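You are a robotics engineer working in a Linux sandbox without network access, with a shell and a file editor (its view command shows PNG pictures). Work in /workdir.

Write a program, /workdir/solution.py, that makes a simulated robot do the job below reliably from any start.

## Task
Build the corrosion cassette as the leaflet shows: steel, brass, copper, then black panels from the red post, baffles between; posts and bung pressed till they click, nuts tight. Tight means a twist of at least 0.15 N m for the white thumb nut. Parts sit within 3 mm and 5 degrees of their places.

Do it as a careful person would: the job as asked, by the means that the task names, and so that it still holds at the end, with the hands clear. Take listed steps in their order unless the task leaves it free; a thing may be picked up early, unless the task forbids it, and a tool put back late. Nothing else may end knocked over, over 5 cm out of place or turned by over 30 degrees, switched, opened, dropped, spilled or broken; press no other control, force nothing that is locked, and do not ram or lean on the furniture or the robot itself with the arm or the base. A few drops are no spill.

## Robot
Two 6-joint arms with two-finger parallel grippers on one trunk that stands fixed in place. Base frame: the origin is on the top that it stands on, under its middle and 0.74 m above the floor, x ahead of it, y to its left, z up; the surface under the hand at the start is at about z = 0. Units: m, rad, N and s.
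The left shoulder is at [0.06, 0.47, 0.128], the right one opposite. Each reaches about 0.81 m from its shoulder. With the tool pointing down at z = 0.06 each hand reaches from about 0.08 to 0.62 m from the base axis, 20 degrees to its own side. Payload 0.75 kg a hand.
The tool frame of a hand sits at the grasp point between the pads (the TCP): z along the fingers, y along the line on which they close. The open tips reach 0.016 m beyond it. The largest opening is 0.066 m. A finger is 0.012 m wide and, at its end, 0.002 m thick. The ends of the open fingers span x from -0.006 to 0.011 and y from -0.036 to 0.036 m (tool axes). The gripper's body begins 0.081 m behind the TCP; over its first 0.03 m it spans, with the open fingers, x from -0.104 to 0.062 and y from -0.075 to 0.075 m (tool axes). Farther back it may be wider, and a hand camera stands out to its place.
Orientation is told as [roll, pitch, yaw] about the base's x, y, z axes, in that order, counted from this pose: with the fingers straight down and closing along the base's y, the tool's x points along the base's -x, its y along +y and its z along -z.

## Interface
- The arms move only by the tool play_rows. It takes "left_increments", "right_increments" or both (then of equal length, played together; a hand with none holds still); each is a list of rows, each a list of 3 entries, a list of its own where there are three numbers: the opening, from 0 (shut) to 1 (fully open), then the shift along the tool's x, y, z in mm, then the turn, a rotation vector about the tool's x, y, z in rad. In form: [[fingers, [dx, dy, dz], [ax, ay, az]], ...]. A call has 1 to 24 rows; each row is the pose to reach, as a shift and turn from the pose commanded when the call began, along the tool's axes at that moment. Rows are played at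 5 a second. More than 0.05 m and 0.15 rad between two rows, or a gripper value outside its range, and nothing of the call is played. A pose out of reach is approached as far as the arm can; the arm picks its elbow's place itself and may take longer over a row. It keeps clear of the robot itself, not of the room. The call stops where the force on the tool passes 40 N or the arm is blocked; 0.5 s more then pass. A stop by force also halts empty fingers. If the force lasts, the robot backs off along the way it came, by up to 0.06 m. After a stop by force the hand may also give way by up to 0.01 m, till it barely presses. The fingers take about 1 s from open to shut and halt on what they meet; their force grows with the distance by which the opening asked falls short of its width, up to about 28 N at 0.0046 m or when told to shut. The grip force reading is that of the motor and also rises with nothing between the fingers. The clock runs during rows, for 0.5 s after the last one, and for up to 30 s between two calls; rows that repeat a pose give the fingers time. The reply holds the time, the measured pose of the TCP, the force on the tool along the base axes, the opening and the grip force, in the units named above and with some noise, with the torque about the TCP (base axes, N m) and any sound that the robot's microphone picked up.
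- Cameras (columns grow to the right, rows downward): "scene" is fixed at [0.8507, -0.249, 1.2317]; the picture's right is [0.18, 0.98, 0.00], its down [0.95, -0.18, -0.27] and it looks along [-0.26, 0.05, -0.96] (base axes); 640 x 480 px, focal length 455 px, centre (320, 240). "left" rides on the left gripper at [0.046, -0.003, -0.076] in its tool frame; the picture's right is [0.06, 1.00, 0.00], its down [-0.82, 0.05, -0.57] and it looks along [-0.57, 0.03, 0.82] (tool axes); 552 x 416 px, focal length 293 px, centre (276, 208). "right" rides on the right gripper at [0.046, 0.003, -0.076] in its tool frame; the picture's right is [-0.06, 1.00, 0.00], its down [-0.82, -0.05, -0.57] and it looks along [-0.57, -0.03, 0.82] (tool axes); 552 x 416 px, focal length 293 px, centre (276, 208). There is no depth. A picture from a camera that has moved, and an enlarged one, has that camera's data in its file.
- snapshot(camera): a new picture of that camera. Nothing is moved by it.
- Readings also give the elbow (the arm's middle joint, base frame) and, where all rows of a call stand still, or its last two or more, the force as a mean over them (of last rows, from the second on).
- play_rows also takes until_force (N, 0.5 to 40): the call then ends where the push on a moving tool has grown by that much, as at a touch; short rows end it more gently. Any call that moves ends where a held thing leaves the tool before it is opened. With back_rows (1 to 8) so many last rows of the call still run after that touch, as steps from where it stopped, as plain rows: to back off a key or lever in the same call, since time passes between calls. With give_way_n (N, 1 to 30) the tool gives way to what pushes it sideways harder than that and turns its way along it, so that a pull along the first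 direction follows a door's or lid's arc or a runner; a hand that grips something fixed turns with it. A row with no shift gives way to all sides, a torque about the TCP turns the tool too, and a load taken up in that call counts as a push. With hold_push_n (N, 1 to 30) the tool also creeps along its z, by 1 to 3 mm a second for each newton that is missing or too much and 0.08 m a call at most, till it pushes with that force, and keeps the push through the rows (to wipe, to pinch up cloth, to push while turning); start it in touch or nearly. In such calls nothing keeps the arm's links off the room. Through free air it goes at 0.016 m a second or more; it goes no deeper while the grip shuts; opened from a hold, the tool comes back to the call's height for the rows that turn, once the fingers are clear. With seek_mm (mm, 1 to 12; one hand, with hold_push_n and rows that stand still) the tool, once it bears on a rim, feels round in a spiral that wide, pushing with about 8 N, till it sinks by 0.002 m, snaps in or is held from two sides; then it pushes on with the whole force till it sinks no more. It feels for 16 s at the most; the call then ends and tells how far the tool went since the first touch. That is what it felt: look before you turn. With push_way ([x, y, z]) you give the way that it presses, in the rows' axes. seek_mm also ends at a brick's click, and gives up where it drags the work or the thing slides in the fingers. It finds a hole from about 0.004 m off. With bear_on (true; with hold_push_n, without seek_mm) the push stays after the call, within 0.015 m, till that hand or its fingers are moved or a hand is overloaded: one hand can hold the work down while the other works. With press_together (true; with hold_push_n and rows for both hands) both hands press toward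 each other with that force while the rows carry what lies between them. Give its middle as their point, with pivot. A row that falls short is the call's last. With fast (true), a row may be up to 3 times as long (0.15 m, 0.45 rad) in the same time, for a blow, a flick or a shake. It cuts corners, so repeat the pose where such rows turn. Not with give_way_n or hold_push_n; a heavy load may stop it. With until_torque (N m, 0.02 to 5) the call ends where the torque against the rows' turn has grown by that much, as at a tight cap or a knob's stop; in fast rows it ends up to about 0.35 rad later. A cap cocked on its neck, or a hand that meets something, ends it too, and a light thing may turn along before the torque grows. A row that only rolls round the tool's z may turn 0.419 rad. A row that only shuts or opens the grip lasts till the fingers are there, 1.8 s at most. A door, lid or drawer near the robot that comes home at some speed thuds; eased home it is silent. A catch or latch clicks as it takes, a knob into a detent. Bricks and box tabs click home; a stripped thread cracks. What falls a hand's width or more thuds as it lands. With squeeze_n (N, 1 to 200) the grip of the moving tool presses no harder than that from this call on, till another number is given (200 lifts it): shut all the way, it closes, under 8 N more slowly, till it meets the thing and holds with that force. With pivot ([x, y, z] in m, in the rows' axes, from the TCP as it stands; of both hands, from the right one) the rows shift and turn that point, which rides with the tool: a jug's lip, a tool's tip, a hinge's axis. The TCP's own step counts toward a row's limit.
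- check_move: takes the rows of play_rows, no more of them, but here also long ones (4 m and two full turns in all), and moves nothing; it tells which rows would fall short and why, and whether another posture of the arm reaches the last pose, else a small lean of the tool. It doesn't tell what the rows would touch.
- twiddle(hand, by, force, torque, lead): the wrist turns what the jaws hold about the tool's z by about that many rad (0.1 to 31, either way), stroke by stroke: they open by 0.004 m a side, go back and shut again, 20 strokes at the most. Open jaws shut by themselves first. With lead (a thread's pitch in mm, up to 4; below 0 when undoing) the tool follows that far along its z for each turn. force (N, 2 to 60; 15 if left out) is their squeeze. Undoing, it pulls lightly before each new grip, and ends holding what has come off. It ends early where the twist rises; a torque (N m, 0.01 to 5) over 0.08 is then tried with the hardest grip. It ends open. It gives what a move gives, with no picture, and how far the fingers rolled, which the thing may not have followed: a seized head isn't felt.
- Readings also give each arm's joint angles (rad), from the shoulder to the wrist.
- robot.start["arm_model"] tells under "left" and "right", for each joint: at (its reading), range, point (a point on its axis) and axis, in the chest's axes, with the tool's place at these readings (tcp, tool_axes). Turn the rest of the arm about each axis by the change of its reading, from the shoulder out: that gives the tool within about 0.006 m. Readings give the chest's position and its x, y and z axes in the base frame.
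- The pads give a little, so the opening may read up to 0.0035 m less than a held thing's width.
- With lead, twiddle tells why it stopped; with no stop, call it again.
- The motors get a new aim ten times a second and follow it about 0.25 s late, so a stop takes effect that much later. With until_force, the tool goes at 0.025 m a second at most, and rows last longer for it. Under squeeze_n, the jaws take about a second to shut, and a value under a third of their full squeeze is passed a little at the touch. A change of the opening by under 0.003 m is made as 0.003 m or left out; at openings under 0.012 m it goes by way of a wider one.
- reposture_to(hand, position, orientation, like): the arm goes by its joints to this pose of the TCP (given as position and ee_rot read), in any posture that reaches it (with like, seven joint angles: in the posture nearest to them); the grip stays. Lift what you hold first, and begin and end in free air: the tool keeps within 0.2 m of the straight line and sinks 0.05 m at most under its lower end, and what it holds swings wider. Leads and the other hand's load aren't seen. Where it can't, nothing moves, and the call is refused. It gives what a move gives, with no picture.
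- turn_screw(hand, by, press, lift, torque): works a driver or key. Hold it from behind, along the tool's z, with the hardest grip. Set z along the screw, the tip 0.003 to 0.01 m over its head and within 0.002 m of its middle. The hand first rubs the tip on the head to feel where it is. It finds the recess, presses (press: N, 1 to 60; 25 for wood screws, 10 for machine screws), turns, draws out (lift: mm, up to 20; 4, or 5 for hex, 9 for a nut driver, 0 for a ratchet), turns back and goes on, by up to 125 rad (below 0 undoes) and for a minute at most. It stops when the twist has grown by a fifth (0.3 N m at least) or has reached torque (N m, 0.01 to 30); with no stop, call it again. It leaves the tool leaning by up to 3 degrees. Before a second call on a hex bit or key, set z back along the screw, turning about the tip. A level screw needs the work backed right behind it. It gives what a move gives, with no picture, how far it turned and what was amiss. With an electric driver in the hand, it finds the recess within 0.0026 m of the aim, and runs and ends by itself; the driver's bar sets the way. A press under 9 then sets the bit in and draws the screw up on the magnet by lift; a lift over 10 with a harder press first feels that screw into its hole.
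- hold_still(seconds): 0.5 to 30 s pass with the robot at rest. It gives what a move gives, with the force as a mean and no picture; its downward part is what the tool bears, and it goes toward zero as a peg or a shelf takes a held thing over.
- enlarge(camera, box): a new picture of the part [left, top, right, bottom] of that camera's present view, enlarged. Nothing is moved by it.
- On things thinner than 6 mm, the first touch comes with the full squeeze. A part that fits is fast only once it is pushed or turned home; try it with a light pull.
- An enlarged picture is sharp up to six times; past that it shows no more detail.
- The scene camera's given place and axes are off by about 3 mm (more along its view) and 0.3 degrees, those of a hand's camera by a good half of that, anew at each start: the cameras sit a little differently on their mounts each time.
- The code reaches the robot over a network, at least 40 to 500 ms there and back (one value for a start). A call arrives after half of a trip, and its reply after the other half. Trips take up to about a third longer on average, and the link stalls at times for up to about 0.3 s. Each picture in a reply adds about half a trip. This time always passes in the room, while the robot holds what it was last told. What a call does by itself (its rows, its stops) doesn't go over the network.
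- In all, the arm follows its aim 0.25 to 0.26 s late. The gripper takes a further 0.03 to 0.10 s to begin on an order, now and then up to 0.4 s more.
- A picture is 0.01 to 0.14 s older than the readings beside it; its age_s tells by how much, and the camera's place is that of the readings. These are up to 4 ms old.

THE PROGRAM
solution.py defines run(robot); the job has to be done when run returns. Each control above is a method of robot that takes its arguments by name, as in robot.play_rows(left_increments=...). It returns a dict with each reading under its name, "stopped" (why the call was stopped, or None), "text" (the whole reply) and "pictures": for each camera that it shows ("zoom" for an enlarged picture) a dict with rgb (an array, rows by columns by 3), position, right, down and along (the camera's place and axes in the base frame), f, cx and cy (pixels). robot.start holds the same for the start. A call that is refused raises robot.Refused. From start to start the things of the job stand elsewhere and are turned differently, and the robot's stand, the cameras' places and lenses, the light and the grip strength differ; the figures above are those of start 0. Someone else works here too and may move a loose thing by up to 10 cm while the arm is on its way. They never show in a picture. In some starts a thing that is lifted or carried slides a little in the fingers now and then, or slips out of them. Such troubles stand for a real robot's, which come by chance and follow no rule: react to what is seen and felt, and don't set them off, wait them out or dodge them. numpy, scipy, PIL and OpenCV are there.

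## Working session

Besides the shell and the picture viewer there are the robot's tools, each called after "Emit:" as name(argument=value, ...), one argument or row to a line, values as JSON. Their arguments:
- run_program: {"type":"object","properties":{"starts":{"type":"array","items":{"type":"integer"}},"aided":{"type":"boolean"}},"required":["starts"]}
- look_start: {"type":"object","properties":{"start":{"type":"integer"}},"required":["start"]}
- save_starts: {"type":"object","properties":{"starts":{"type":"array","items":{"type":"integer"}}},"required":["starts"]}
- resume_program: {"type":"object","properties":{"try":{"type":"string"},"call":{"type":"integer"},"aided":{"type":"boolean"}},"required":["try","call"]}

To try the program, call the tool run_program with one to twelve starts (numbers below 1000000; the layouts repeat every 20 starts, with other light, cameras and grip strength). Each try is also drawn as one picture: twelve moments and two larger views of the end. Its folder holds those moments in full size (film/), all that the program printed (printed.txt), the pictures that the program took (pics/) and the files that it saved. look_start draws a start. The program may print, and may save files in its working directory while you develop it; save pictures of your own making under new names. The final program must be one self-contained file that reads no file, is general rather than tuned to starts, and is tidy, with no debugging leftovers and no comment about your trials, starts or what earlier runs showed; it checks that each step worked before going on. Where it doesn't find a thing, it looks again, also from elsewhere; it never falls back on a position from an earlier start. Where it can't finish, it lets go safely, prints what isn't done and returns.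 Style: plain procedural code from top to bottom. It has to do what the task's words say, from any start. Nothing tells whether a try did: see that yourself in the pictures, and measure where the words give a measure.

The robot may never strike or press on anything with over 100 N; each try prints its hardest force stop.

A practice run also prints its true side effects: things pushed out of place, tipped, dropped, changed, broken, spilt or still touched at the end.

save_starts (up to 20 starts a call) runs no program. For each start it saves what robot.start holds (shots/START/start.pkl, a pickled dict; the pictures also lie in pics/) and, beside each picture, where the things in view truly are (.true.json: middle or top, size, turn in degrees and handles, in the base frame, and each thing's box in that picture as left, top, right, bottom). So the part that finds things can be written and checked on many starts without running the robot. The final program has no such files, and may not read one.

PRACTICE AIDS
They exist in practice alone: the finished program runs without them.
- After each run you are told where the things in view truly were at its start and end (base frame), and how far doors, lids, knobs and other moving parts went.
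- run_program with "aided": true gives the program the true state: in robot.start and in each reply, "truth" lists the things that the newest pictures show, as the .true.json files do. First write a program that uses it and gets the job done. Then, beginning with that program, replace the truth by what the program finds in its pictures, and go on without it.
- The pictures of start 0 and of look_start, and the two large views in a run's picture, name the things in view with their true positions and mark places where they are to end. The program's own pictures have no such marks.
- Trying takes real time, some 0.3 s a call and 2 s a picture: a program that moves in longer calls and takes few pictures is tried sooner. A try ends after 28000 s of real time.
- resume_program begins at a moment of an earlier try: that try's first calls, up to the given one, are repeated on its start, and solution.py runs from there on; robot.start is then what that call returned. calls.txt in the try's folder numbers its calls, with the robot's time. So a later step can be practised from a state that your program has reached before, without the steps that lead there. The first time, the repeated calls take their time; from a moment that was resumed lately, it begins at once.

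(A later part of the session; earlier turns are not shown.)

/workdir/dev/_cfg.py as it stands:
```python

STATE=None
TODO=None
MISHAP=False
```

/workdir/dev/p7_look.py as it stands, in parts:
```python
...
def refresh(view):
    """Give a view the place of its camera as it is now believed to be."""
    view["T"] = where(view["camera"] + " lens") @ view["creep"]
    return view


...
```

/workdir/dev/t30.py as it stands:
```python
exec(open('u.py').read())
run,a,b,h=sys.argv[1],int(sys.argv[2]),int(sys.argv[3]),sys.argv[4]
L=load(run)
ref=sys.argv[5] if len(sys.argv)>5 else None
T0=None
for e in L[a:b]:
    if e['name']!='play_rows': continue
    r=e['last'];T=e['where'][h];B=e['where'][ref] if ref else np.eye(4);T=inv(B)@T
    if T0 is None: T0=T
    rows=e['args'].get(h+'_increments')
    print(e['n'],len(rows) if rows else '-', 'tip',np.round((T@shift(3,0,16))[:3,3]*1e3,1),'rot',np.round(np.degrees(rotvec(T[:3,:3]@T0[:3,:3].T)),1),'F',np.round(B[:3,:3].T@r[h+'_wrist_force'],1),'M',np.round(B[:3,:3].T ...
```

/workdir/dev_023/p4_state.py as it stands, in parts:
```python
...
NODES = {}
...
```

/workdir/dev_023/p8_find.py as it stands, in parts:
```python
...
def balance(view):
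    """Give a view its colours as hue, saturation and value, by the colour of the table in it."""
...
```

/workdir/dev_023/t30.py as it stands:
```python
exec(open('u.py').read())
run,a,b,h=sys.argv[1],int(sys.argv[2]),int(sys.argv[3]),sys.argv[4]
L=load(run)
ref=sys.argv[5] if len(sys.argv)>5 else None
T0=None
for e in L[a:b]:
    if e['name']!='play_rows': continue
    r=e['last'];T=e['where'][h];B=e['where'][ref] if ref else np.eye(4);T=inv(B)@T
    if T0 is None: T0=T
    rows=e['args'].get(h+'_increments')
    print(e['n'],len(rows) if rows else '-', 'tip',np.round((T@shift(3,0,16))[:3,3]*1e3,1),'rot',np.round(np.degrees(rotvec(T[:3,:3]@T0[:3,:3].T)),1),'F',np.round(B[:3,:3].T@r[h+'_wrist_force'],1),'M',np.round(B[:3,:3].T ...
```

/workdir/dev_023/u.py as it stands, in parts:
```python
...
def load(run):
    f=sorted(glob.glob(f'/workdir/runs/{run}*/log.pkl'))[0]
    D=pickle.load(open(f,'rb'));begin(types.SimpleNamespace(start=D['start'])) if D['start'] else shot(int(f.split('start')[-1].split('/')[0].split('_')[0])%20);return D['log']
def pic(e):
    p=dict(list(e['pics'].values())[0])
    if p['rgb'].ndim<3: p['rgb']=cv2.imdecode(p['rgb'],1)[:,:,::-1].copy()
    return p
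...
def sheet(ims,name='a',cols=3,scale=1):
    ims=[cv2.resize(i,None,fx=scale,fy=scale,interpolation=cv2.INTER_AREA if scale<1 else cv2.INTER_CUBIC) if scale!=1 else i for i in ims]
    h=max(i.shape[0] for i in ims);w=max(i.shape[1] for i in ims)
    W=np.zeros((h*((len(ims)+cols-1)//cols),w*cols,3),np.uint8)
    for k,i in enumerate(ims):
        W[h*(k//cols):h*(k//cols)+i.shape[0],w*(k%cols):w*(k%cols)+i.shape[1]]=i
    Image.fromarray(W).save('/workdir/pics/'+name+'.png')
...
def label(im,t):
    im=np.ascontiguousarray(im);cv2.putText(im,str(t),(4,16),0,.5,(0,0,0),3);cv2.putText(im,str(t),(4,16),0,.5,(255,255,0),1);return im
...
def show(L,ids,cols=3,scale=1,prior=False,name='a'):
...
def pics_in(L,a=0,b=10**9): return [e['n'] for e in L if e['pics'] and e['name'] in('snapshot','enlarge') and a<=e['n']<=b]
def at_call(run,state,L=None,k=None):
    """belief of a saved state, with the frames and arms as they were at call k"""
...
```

Emit:
run_program(
  starts=[140,146,152,157],
)

```text
start 140: the program ran to its end; ended at 368 s after 229 calls; force stops 0; side effects: none; picture: runs/025_start140/film.png
truly, at the start (base frame, m): cassette base middle [0.49, -0.013, 0.016], turned 85.0 degrees; slotted rail middle [0.582, 0.216, 0.017], turned 178.0 degrees; slotted rail middle [0.515, 0.274, 0.017], turned 180.0 degrees; steel panel middle [0.55, -0.279, 0.036], turned 90.0 degrees; steel panel middle [0.625, -0.321, 0.036], turned 90.0 degrees; white baffle middle [0.475, -0.363, 0.036], turned 90.0 degrees; brass panel middle [0.625, -0.237, 0.036], turned 90.0 degrees; brass panel middle [0.475, -0.321, 0.036], turned 90.0 degrees; white baffle middle [0.55, -0.363, 0.036], turned 90.0 degrees; copper panel middle [0.625, -0.363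, 0.036], turned 90.0 degrees; copper panel middle [0.55, -0.237, 0.036], turned 90.0 degrees; white baffle middle [0.475, -0.279, 0.036], turned 90.0 degrees; anodised panel middle [0.625, -0.279, 0.036], turned 90.0 degrees; anodised panel middle [0.55, -0.321, 0.036], turned 90.0 degrees; keeper bar middle [0.516, 0.32, 0.02], turned 180.0 degrees; purple lot tag middle [0.398, -0.27, 0.027], turned 90.0 degrees
truly, at the end (base frame, m): cassette base middle [0.49, -0.013, 0.016], turned 85.0 degrees; slotted rail middle [0.582, 0.216, 0.017], turned 178.0 degrees; slotted rail middle [0.513, 0.271, 0.017], turned 180.0 degrees; steel panel middle [0.566, -0.26, 0.036], turned 96.0 degrees; steel panel middle [0.499, -0.065, 0.048], turned 165.0 degrees; white baffle middle [0.5, -0.351, 0.036], turned 96.0 degrees; brass panel middle [0.636, -0.21, 0.036], turned 96.0 degrees; brass panel middle [0.496, -0.309, 0.036], turned 96.0 degrees; white baffle middle [0.574, -0.343, 0.036], turned 96.0 degrees; copper panel middle [0.649, -0.336, 0.036], turned 96.0 degrees; copper panel middle [0.561, -0.218, 0.036], turned 96.0 degrees; white baffle middle [0.491, -0.268, 0.036], turned 96.0 degrees; anodised panel middle [0.633, -0.25, 0.036], turned 96.0 degrees; anodised panel middle [0.57, -0.302, 0.036], turned 96.0 degrees; keeper bar middle [0.511, 0.321, 0.02], turned -179.0 degrees; purple lot tag middle [0.414, -0.266, 0.033], turned 95.0 degrees
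panel 4 the panel 4 is not where it was
panel 8 the panel 8 is not where it was

start 146: the program ran to its end; ended at 537 s after 283 calls; force stops 0; side effects: none; picture: runs/025_start146/film.png
truly, at the start (base frame, m): cassette base middle [0.423, 0.001, 0.016], turned 81.0 degrees; slotted rail middle [0.465, 0.232, 0.017], turned 180.0 degrees; slotted rail middle [0.465, 0.274, 0.017], turned 180.0 degrees; steel panel middle [0.5, -0.279, 0.036], turned 90.0 degrees; steel panel middle [0.575, -0.321, 0.036], turned 90.0 degrees; white baffle middle [0.425, -0.363, 0.036], turned 90.0 degrees; brass panel middle [0.575, -0.237, 0.036], turned 90.0 degrees; brass panel middle [0.425, -0.321, 0.036], turned 90.0 degrees; white baffle middle [0.5, -0.363, 0.036], turned 90.0 degrees; copper panel middle [0.575, -0.363, 0.036], turned 90.0 degrees; copper panel middle [0.5, -0.237, 0.036], turned 90.0 degrees; white baffle middle [0.425, -0.279, 0.036], turned 90.0 degrees; anodised panel middle [0.575, -0.279, 0.036], turned 90.0 degrees; anodised panel middle [0.5, -0.321, 0.036], turned 90.0 degrees; keeper bar middle [0.466, 0.32, 0.02], turned 180.0 degrees; purple lot tag middle [0.348, -0.27, 0.027], turned 90.0 degrees
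truly, at the end (base frame, m): cassette base middle [0.423, 0.001, 0.016], turned 81.0 degrees; slotted rail middle [0.465, 0.232, 0.017], turned 180.0 degrees; slotted rail middle [0.463, 0.281, 0.017], turned 179.0 degrees; steel panel middle [0.494, -0.28, 0.036], turned 91.0 degrees; steel panel middle [0.457, -0.257, 0.033], turned 77.0 degrees; white baffle middle [0.425, -0.363, 0.036], turned 90.0 degrees; brass panel middle [0.579, -0.237, 0.036], turned 90.0 degrees; brass panel middle [0.425, -0.321, 0.036], turned 90.0 degrees; white baffle middle [0.502, -0.363, 0.036], turned 90.0 degrees; copper panel middle [0.442, -0.17, 0.022], turned -174.0 degrees; copper panel middle [0.5, -0.237, 0.036], turned 90.0 degrees; white baffle middle [0.425, -0.282, 0.036], turned 90.0 degrees; anodised panel middle [0.503, -0.176, 0.005], turned 90.0 degrees; anodised panel middle [0.5, -0.321, 0.036], turned 90.0 degrees; keeper bar middle [0.466, 0.321, 0.02], turned 179.0 degrees; purple lot tag middle [0.467, -0.198, 0.019], turned 65.0 degrees
keeper the keeper has slipped out of the left hand

start 152: the program ran to its end; ended at 471 s after 310 calls; force stops 0; side effects: none; picture: runs/025_start152/film.png
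truly, at the start (base frame, m): cassette base middle [0.515, 0.011, 0.016], turned 109.0 degrees; slotted rail middle [0.515, 0.232, 0.017], turned 180.0 degrees; slotted rail middle [0.515, 0.274, 0.017], turned 180.0 degrees; steel panel middle [0.543, -0.288, 0.036], turned 92.0 degrees; steel panel middle [0.62, -0.328, 0.036], turned 92.0 degrees; white baffle middle [0.471, -0.375, 0.036], turned 92.0 degrees; brass panel middle [0.617, -0.244, 0.036], turned 92.0 degrees; brass panel middle [0.47, -0.333, 0.036], turned 92.0 degrees; white baffle middle [0.546, -0.372, 0.036], turned 92.0 degrees; copper panel middle [0.621, -0.37, 0.036], turned 92.0 degrees; copper panel middle [0.542, -0.246, 0.036], turned 92.0 degrees; white baffle middle [0.468, -0.291, 0.036], turned 92.0 degrees; anodised panel middle [0.618, -0.286, 0.036], turned 92.0 degrees; anodised panel middle [0.545, -0.33, 0.036], turned 92.0 degrees; keeper bar middle [0.516, 0.32, 0.02], turned 180.0 degrees; purple lot tag middle [0.391, -0.285, 0.027], turned 92.0 degrees
truly, at the end (base frame, m): cassette base middle [0.515, 0.011, 0.016], turned 109.0 degrees; slotted rail middle [0.516, 0.236, 0.017], turned 180.0 degrees; slotted rail middle [0.515, 0.274, 0.017], turned 180.0 degrees; steel panel middle [0.559, -0.284, 0.022], turned -165.0 degrees; steel panel middle [0.497, -0.309, 0.03], turned 123.0 degrees; white baffle middle [0.471, -0.375, 0.036], turned 92.0 degrees; brass panel middle [0.627, -0.244, 0.036], turned 92.0 degrees; brass panel middle [0.469, -0.335, 0.036], turned 92.0 degrees; white baffle middle [0.556, -0.374, 0.036], turned 92.0 degrees; copper panel middle [0.554, -0.196, 0.014], turned -71.0 degrees; copper panel middle [0.541, -0.244, 0.036], turned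 92.0 degrees; white baffle middle [0.465, -0.288, 0.036], turned 92.0 degrees; anodised panel middle [0.427, -0.275, 0.033], turned 124.0 degrees; anodised panel middle [0.544, -0.328, 0.036], turned 92.0 degrees; keeper bar middle [0.519, 0.321, 0.02], turned 180.0 degrees; purple lot tag middle [0.55, -0.081, 0.02], turned 147.0 degrees

start 157: the program ran to its end; ended at 411 s after 300 calls; force stops 0; side effects: none; picture: runs/025_start157/film.png
truly, at the start (base frame, m): cassette base middle [0.461, 0.02, 0.016], turned 91.0 degrees; slotted rail middle [0.465, 0.232, 0.017], turned 180.0 degrees; slotted rail middle [0.465, 0.274, 0.017], turned 180.0 degrees; steel panel middle [0.491, -0.283, 0.036], turned 89.0 degrees; steel panel middle [0.566, -0.326, 0.036], turned 89.0 degrees; white baffle middle [0.415, -0.366, 0.036], turned 89.0 degrees; brass panel middle [0.567, -0.242, 0.036], turned 89.0 degrees; brass panel middle [0.416, -0.324, 0.036], turned 89.0 degrees; white baffle middle [0.49, -0.367, 0.036], turned 89.0 degrees; copper panel middle [0.565, -0.368, 0.036], turned 89.0 degrees; copper panel middle [0.492, -0.241, 0.036], turned 89.0 degrees; white baffle middle [0.416, -0.282, 0.036], turned 89.0 degrees; anodised panel middle [0.566, -0.284, 0.036], turned 89.0 degrees; anodised panel middle [0.491, -0.325, 0.036], turned 89.0 degrees; keeper bar middle [0.466, 0.32, 0.02], turned 180.0 degrees; purple lot tag middle [0.339, -0.272, 0.027], turned 89.0 degrees
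truly, at the end (base frame, m): cassette base middle [0.461, 0.02, 0.016], turned 91.0 degrees; slotted rail middle [0.466, 0.232, 0.017], turned 180.0 degrees; slotted rail middle [0.492, 0.261, 0.017], turned 180.0 degrees; steel panel middle [0.504, -0.269, 0.036], turned 92.0 degrees; steel panel middle [0.325, -0.21, 0.008], turned -85.0 degrees; white baffle middle [0.418, -0.355, 0.036], turned 92.0 degrees; brass panel middle [0.565, -0.228, 0.036], turned 92.0 degrees; brass panel middle [0.417, -0.314, 0.036], turned 92.0 degrees; white baffle middle [0.497, -0.4, 0.006], turned -88.0 degrees; copper panel middle [0.351, -0.238, 0.018], turned -174.0 degrees; copper panel middle [0.49, -0.227, 0.036], turned 92.0 degrees; white baffle middle [0.416, -0.272, 0.036], turned 92.0 degrees; anodised panel middle [0.489, -0.168, 0.013], turned 91.0 degrees; anodised panel middle [0.492, -0.314, 0.036], turned 92.0 degrees; keeper bar middle [0.464, 0.32, 0.02], turned 180.0 degrees; purple lot tag middle [0.48, -0.122, 0.02], turned 91.0 degrees
```

```bash
cd /workdir/dev; for s in 140 146 152 157; do echo == $s; grep "DROPPED\|TROUBLE\|STOP\|SOUND\|cannot\|not taken\|STRAY" ../runs/025_start$s/log.txt | cut -c1-110 | tr '\n' ';'; echo; done
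cat > t39.py <<'EOF'
exec(open('u.py').read())
def getv(run,f):
    D=pickle.load(open(glob.glob(f'/workdir/runs/{run}/{f}.pkl')[0],'rb'))
    v=dict(rgb=cv2.imdecode(D['rgb'],1)[:,:,::-1].copy(),f=D['f'],centre=D['centre'],camera='scene',creep=D['creep']);refresh(v);balance(v);return v,D
def cases(run):
    return sorted(int(f.split('/v')[-1][:-4]) for f in glob.glob(f'/workdir/runs/{run}/v*.pkl'))
if __name__=='__main__':
  for s in sys.argv[1:]:
    run=f'025_start{s}';L=load(run);ims=[]
    for k in cases(run):
        at_call(run,f'd{k}_');v,D=getv(run,f'v{k}')
        im=pic(L[D['n2']])['rgb'];ims.append(label(cv2.resize(im,None,fx=.6,fy=.6,interpolation=cv2.INTER_AREA),f"{s} v{k} {D['name']} {NODES[D['name']]['colour']} h{D['high']}"))
    sheet(ims,f'd{s}',4)
EOF
python3 t39.py 140 146 152 157
```

```text
== 140
[75] DROPPED tag 0;[87] SOUND ['heard: thud'];[99] DROPPED panel 9 1;[101] TROUBLE the panel 4 is not where it was;[126] DROPPED red post 0;[148] DROPPED keeper 0;[151]   STRAY from 0.41;[151] not taken panel 10;[173] DROPPED panel 11 0;[197] DROPPED rail 2 0;[199] TROUBLE the panel 8 is not where it was;[205]   STRAY from 0.33;[205] not taken panel 6;[229] DROPPED green post 1;
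== 146
[63] SOUND ['heard: thud'];[75] DROPPED tag 1;[87] SOUND ['heard: thud'];[99] DROPPED panel 9 1;[120] DROPPED panel 4 0;[142] DROPPED red post 0;[148] STOP stopped in row 6 (left hand): the held thing left the tool; the commanded pose is now the measured ;[148] TROUBLE the keeper has slipped out of the left hand;[164] SOUND ['heard: thud'];[176] DROPPED panel 10 1;[197] DROPPED panel 11 0;[220] DROPPED rail 2 0;[241] DROPPED panel 8 1;[262] DROPPED panel 6 0;[283] DROPPED green post 1;
== 152
[62] SOUND ['heard: thud'];[75] DROPPED tag 1;[84] SOUND ['heard: thud'];[97] DROPPED panel 9 1;[120] DROPPED panel 4 0;[143] DROPPED red post 0;[167] DROPPED keeper 0;[192] DROPPED panel 10 1;[217] DROPPED panel 11 0;[242] DROPPED rail 2 0;[264] DROPPED panel 8 1;[287] DROPPED panel 6 0;[297] SOUND ['heard: thud'];[310] DROPPED green post 1;
== 157
[79] DROPPED tag 1;[90] SOUND ['heard: thud'];[103] DROPPED panel 9 1;[127] DROPPED panel 4 0;[152] DROPPED red post 0;[175] DROPPED keeper 0;[199] DROPPED panel 10 1;[202]   STRAY from 0.41;[202] not taken panel 11;[226] DROPPED rail 2 0;[252] DROPPED panel 8 1;[275] DROPPED panel 6 0;[287] SOUND ['heard: thud'];[300] DROPPED green post 1;
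```

View /workdir/pics/d146.png

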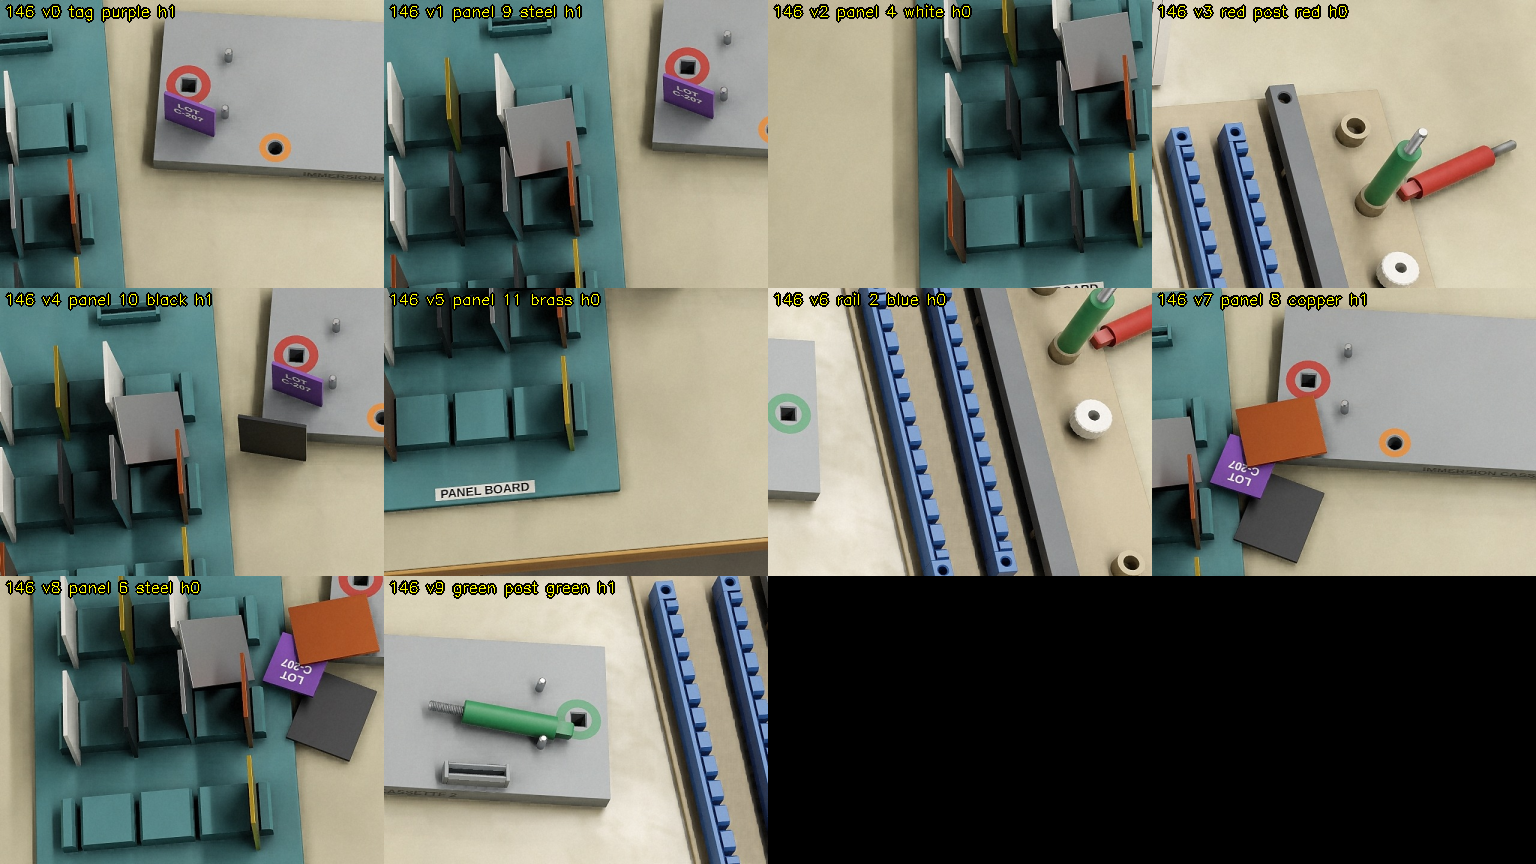

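View /workdir/pics/d157.png

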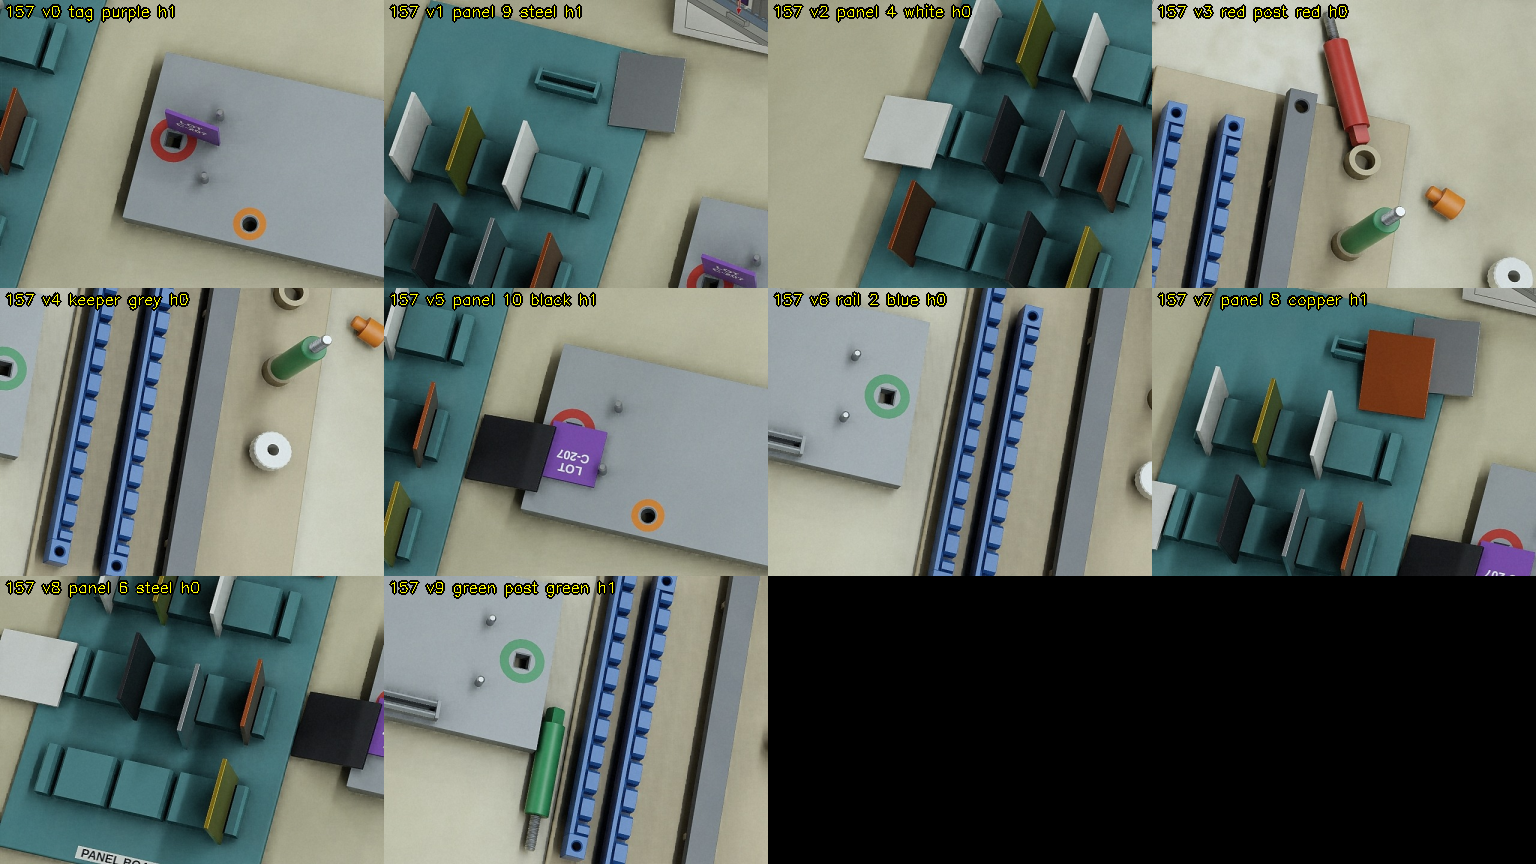

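View /workdir/pics/d140.png

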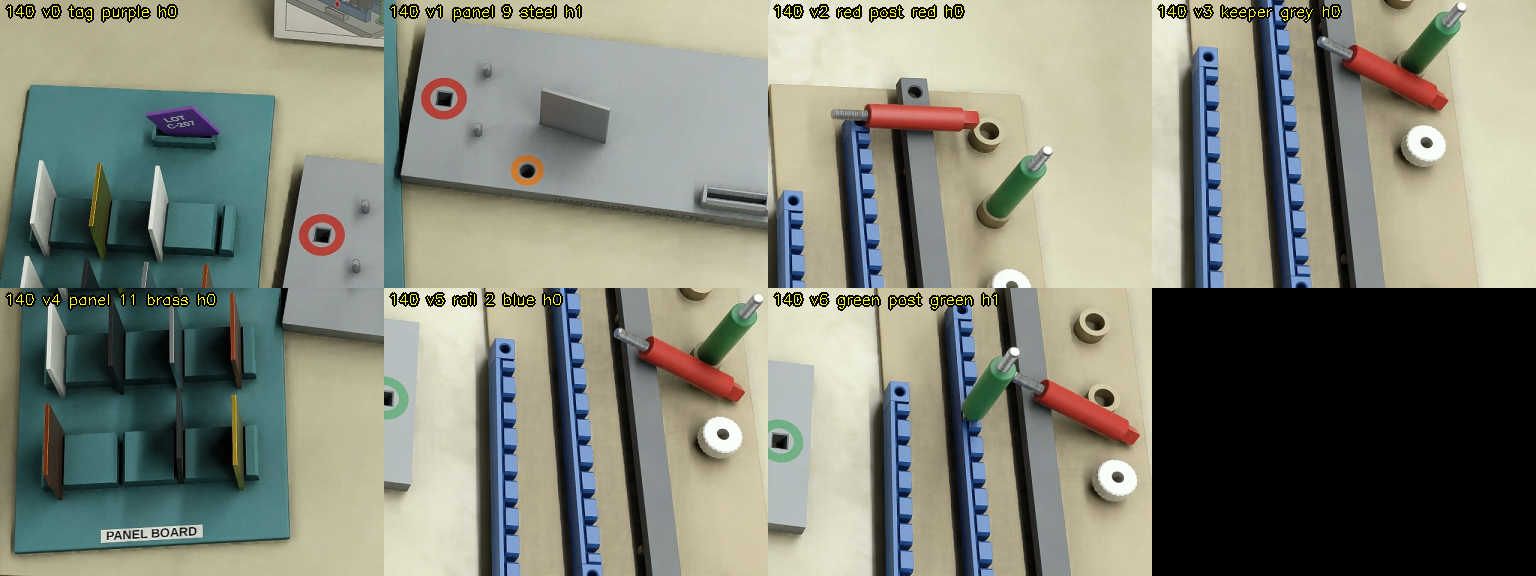

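```bash
cd /workdir/dev; sed -n '/DROPPED tag/,/DROPPED red/p' ../runs/025_start140/log.txt | cut -c1-120 | head -30; python3 t30.py 025_start140 75 90 right; rm -f ../pics/a.png; python3 - <<'EOF'
exec(open('/workdir/dev/u.py').read())
L=load('025_start140');ids=pics_in(L,75,101);print(ids)
show(L,[i for i in ids if L[i]['args']['camera']!='scene'][:6],3,.8)
EOF
sed -n '/DROPPED keeper/,/DROPPED rail/p' ../runs/025_start157/log.txt | cut -c1-120 | head -16;python3 t30.py 025_start157 175 190 right
```

```text
[75] DROPPED tag 0
[78]   fit right rack True 0.96 350 [-0.7, 1.2, 0.6] [0.7, 0.4, -0.1]
[78]   fit right panel 9 True 1.0 139 [0.0, 0.4, -0.1] [-0.1, -0.2, 0.1]
[83]   fit right panel 9 True 0.92 102 [1.1, -1.3, 1.6] [-0.9, -1.8, -0.1]
[87] SOUND ['heard: thud']
[99] DROPPED panel 9 1
[101]   fit right rack False 0.09 350 [3.2, 0.7, -0.6] [0.3, -0.2, 0.9]
[101]   fit right panel 4 False 0.39 141 [9.2, 2.3, 0.1] [0.2, 1.7, -0.2]
[101] TROUBLE the panel 4 is not where it was
[106]   fit left board True 0.9 350 [0.1, -1.8, 2.0] [-0.5, 0.2, 0.1]
[106]   fit left red post True 0.98 194 [0.2, -0.7, -1.0] [0.3, -0.3, 0.0]
[112]   fit left red post True 0.89 244 [0.2, -0.3, -1.7] [0.7, 1.3, 0.3]
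[126] DROPPED red post 0
75 24 tip [ 519.8 -470.6  138.5] rot [0. 0. 0.] F [-9.1 -1.6 -0.9] M [ 0.01  0.28 -0.06] w 0.0394 cmd [-171.2  207.3   51.9]  
76 14 tip [ 604.2 -323.    88.5] rot [-25.7  -3.6  65. ] F [-11.7  -5.5  -0.3] M [ 0.17 -0.17  0.02] w 0.0394 cmd [-124.4 -105.1   61. ]  
78 3 tip [ 610.5 -322.2   72.7] rot [-25.6  -3.7  65.3] F [-9.8 -2.8  1.3] M [-0.14  0.18 -0.07] w 0.0156 cmd [-1.5  2.5 17.3]  
79 4 tip [ 624.9 -322.7   49.4] rot [-25.5  -3.7  65.2] F [-11.6  -3.4   0.2] M [-0.02  0.1  -0.06] w 0.0156 cmd [ 0.1  0.6 27.8]  
80 3 tip [ 625.4 -322.4   49.4] rot [-25.5  -3.7  65.2] F [-11.3  -4.3   0.5] M [ 0.17 -0.21  0.04] w 0.002 cmd [0 0 0]  
81 7 tip [ 624.  -321.9   81.6] rot [-25.3  -3.3  65.5] F [ 2.3  1.1 -7.5] M [ 0.04 -0.25  0.05] w 0.002 cmd [ 25.9  -0.7 -43.7]  
83 24 tip [ 583.3 -204.7  124.4] rot [ 40.1   1.4 -50.7] F [ 7.7  3.5 -5.3] M [-0.12 -0.04  0.06] w 0.002 cmd [  -5.3 -117.9  -57.3]  
84 24 tip [510.6 -78.6 189. ] rot [-44.6 -30.7 154.3] F [ 2.1  3.3 -4.9] M [-0.09 -0.13  0.01] w 0.002 cmd [-75.2 116.8 -58.1]  
85 8 tip [499.2 -56.5 146.1] rot [-22.6 -22.  138.3] F [-3.9 -4.8 -0.2] M [ 0.08 -0.12 -0.01] w 0.002 cmd [ -5.6 -30.1  60.8]  
86 3 tip [499.4 -56.2 144.9] rot [-22.5 -22.  138.1] F [ 1.3 -0.6  2.6] M [-0.22  0.12  0.07] w 0.0061 cmd [0 0 0]  thud
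87 3 tip [498.2 -57.  144. ] rot [-22.2 -21.4 138.2] F [-12.4  -9.7  -3.1] M [ 0.23 -0.1  -0.03] w 0.0401 cmd [0 0 0]  
88 6 tip [498.  -58.5 192.2] rot [-22.3 -21.  138.3] F [-14.7 -11.2  -5.8] M [ 0.25 -0.12 -0.05] w 0.0401 cmd [ 22.1   2.7 -42.8]  
[77, 82, 89, 91, 92, 93, 94, 95, 96, 97, 98, 100]
[175] DROPPED keeper 0
[178]   fit right rack True 0.9 350 [-0.5, 0.9, -0.1] [0.2, 0.0, 0.1]
[178]   fit right panel 10 True 0.94 110 [0.1, -0.1, -0.3] [-0.0, -0.2, -0.0]
[183]   fit right panel 10 True 0.87 140 [0.6, -0.5, 0.1] [-0.7, -0.9, -0.2]
[199] DROPPED panel 10 1
[202]   STRAY from 0.41
[202]   fit right rack True 0.82 350 [9.7, -0.2, 0.6] [0.7, -0.3, 2.3]
[202]   fit right panel 11 True 0.98 113 [0.3, 0.0, -0.4] [-0.3, -0.4, -0.2]
[202] not taken panel 11
[204]   fit left base True 0.94 261 [0.7, -2.4, 0.7] [-0.5, 0.7, 0.0]
[204]   fit left board True 0.9 92 [0.2, 0.6, 0.2] [0.1, -0.1, 0.1]
[204]   fit left rail 2 True 0.9 350 [0.3, 0.1, 0.9] [-1.4, 0.2, -0.1]
[211]   fit left rail 2 True 0.93 350 [0.4, -1.2, 0.2] [-1.0, 0.1, -0.1]
[226] DROPPED rail 2 0
175 24 tip [ 493.  -440.3  146.5] rot [0. 0. 0.] F [-11.   -1.1  -2.3] M [ 0.1   0.32 -0.05] w 0.0398 cmd [-115.5  220.7   57.4]  
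176 14 tip [ 555.7 -284.9   90.4] rot [-14.3  -1.   68.7] F [-10.8  -4.9  -1.2] M [ 0.01  0.33 -0.08] w 0.0398 cmd [-132.7  -82.4   68.1]  
178 3 tip [ 559.9 -284.3   75.9] rot [-14.   -1.2  68.7] F [0.7 0.3 3.9] M [-0.04  0.23 -0.02] w 0.0158 cmd [-2.5  4.6 19.9]  
179 4 tip [ 568.3 -283.5   48.2] rot [-14.   -1.2  68.7] F [1.5 1.5 4.9] M [ 0.01  0.32 -0.01] w 0.0158 cmd [ 1.8  2.5 28.3]  
180 3 tip [ 568.3 -284.2   46.9] rot [-14.4  -1.   68.8] F [-4.8 -1.9  1.9] M [ 0.15 -0.03 -0.02] w 0.002 cmd [0 0 0]  
181 7 tip [ 567.3 -284.    78. ] rot [-14.3  -0.6  68.9] F [ 1.5  0.9 -6.8] M [ 0.01 -0.35  0.04] w 0.002 cmd [ 12.8  -7.  -48. ]  
183 9 tip [ 458.6 -126.4  147.7] rot [-14.3   0.9  60.2] F [ 1.1  1.2 -6.1] M [ 0.35 -0.09  0.1 ] w 0.002 cmd [-106.8 -155.1  -87.2]  
184 3 tip [ 458.6 -125.9  148.6] rot [-14.2   0.8  60.2] F [ 0.6  2.  -5.7] M [-0.02 -0.03 -0.01] w 0.0077 cmd [0 0 0]  
185 3 tip [ 458.5 -126.   150.5] rot [-14.3   0.7  60. ] F [-0.5 -0.6 -7. ] M [ 0.14 -0.29  0.01] w 0.0398 cmd [0 0 0]  
186 7 tip [ 459.2 -125.5  202.3] rot [-14.2   0.6  59.9] F [-12.  -11.9  -7.1] M [ 0.16 -0.2   0.03] w 0.0398 cmd [  8.1  -2.9 -37.8]  
188 24 tip [ 392.1 -502.7  212.9] rot [ 10.9  -0.7 -70.4] F [11.2 -0.7  4.6] M [-0.1   0.31  0.03] w 0.0398 cmd [ 25.2 373.6 -26.2]  
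189 13 tip [ 271.  -571.5  170.2] rot [  22.1   -5.  -132.5] F [ 6.4 -2.6  5.1] M [0.02 0.33 0.08] w 0.0398 cmd [140.1   8.   26.4]  
```

```bash
cd /workdir/dev; wc -l p*.py; cat mk.sh; cat go.py
```

```text
    88 p0_geom.py
    91 p1_shapes.py
    62 p2_parts.py
   186 p3_vision.py
   206 p4_state.py
   157 p5_rows.py
    61 p5z_kinds.py
   106 p6_room.py
    65 p6t_travel.py
   140 p7_look.py
   326 p8_find.py
   145 p9a_plan.py
   360 p9b_handle.py
    88 p9c_nuts.py
    98 p9d_run.py
  2179 total
#!/bin/bash
# usage: mk.sh extra files...  -> ../solution.py
cd /workdir/dev; cat $(ls p[0-9]*.py) "$@" > ../solution.py; python3 -m pyflakes ../solution.py 2>/dev/null | head; python3 -c "import ast;ast.parse(open('../solution.py').read())"
# usage: go.py 'TODO expr' [run state] [extra files]  -> builds ../solution.py ; prints the call to resume from
import sys,glob,pickle,base64,zlib,os
a=sys.argv[1:];todo=a.pop(0);extra=[x for x in a if x.endswith('.py')] or ['e9.py'];a=[x for x in a if not x.endswith('.py')];st=None
if a:
    f=sorted(glob.glob(f'/workdir/runs/{a[0]}*/{a[1]}*.pkl'))[0];b=open(f,'rb').read();st=base64.b64encode(zlib.compress(b)).decode()
    print('resume try',f.split('/')[3],'call',pickle.loads(b)['n'])
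open('/workdir/dev/_cfg.py','w').write(f'\nSTATE={st!r}\nTODO={todo}\nMISHAP={bool(a) and a[1][0]=="m"}\n')
os.system('/workdir/dev/mk.sh _cfg.py dbg.py '+' '.join(extra))
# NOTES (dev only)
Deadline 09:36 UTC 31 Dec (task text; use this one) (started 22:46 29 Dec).
```

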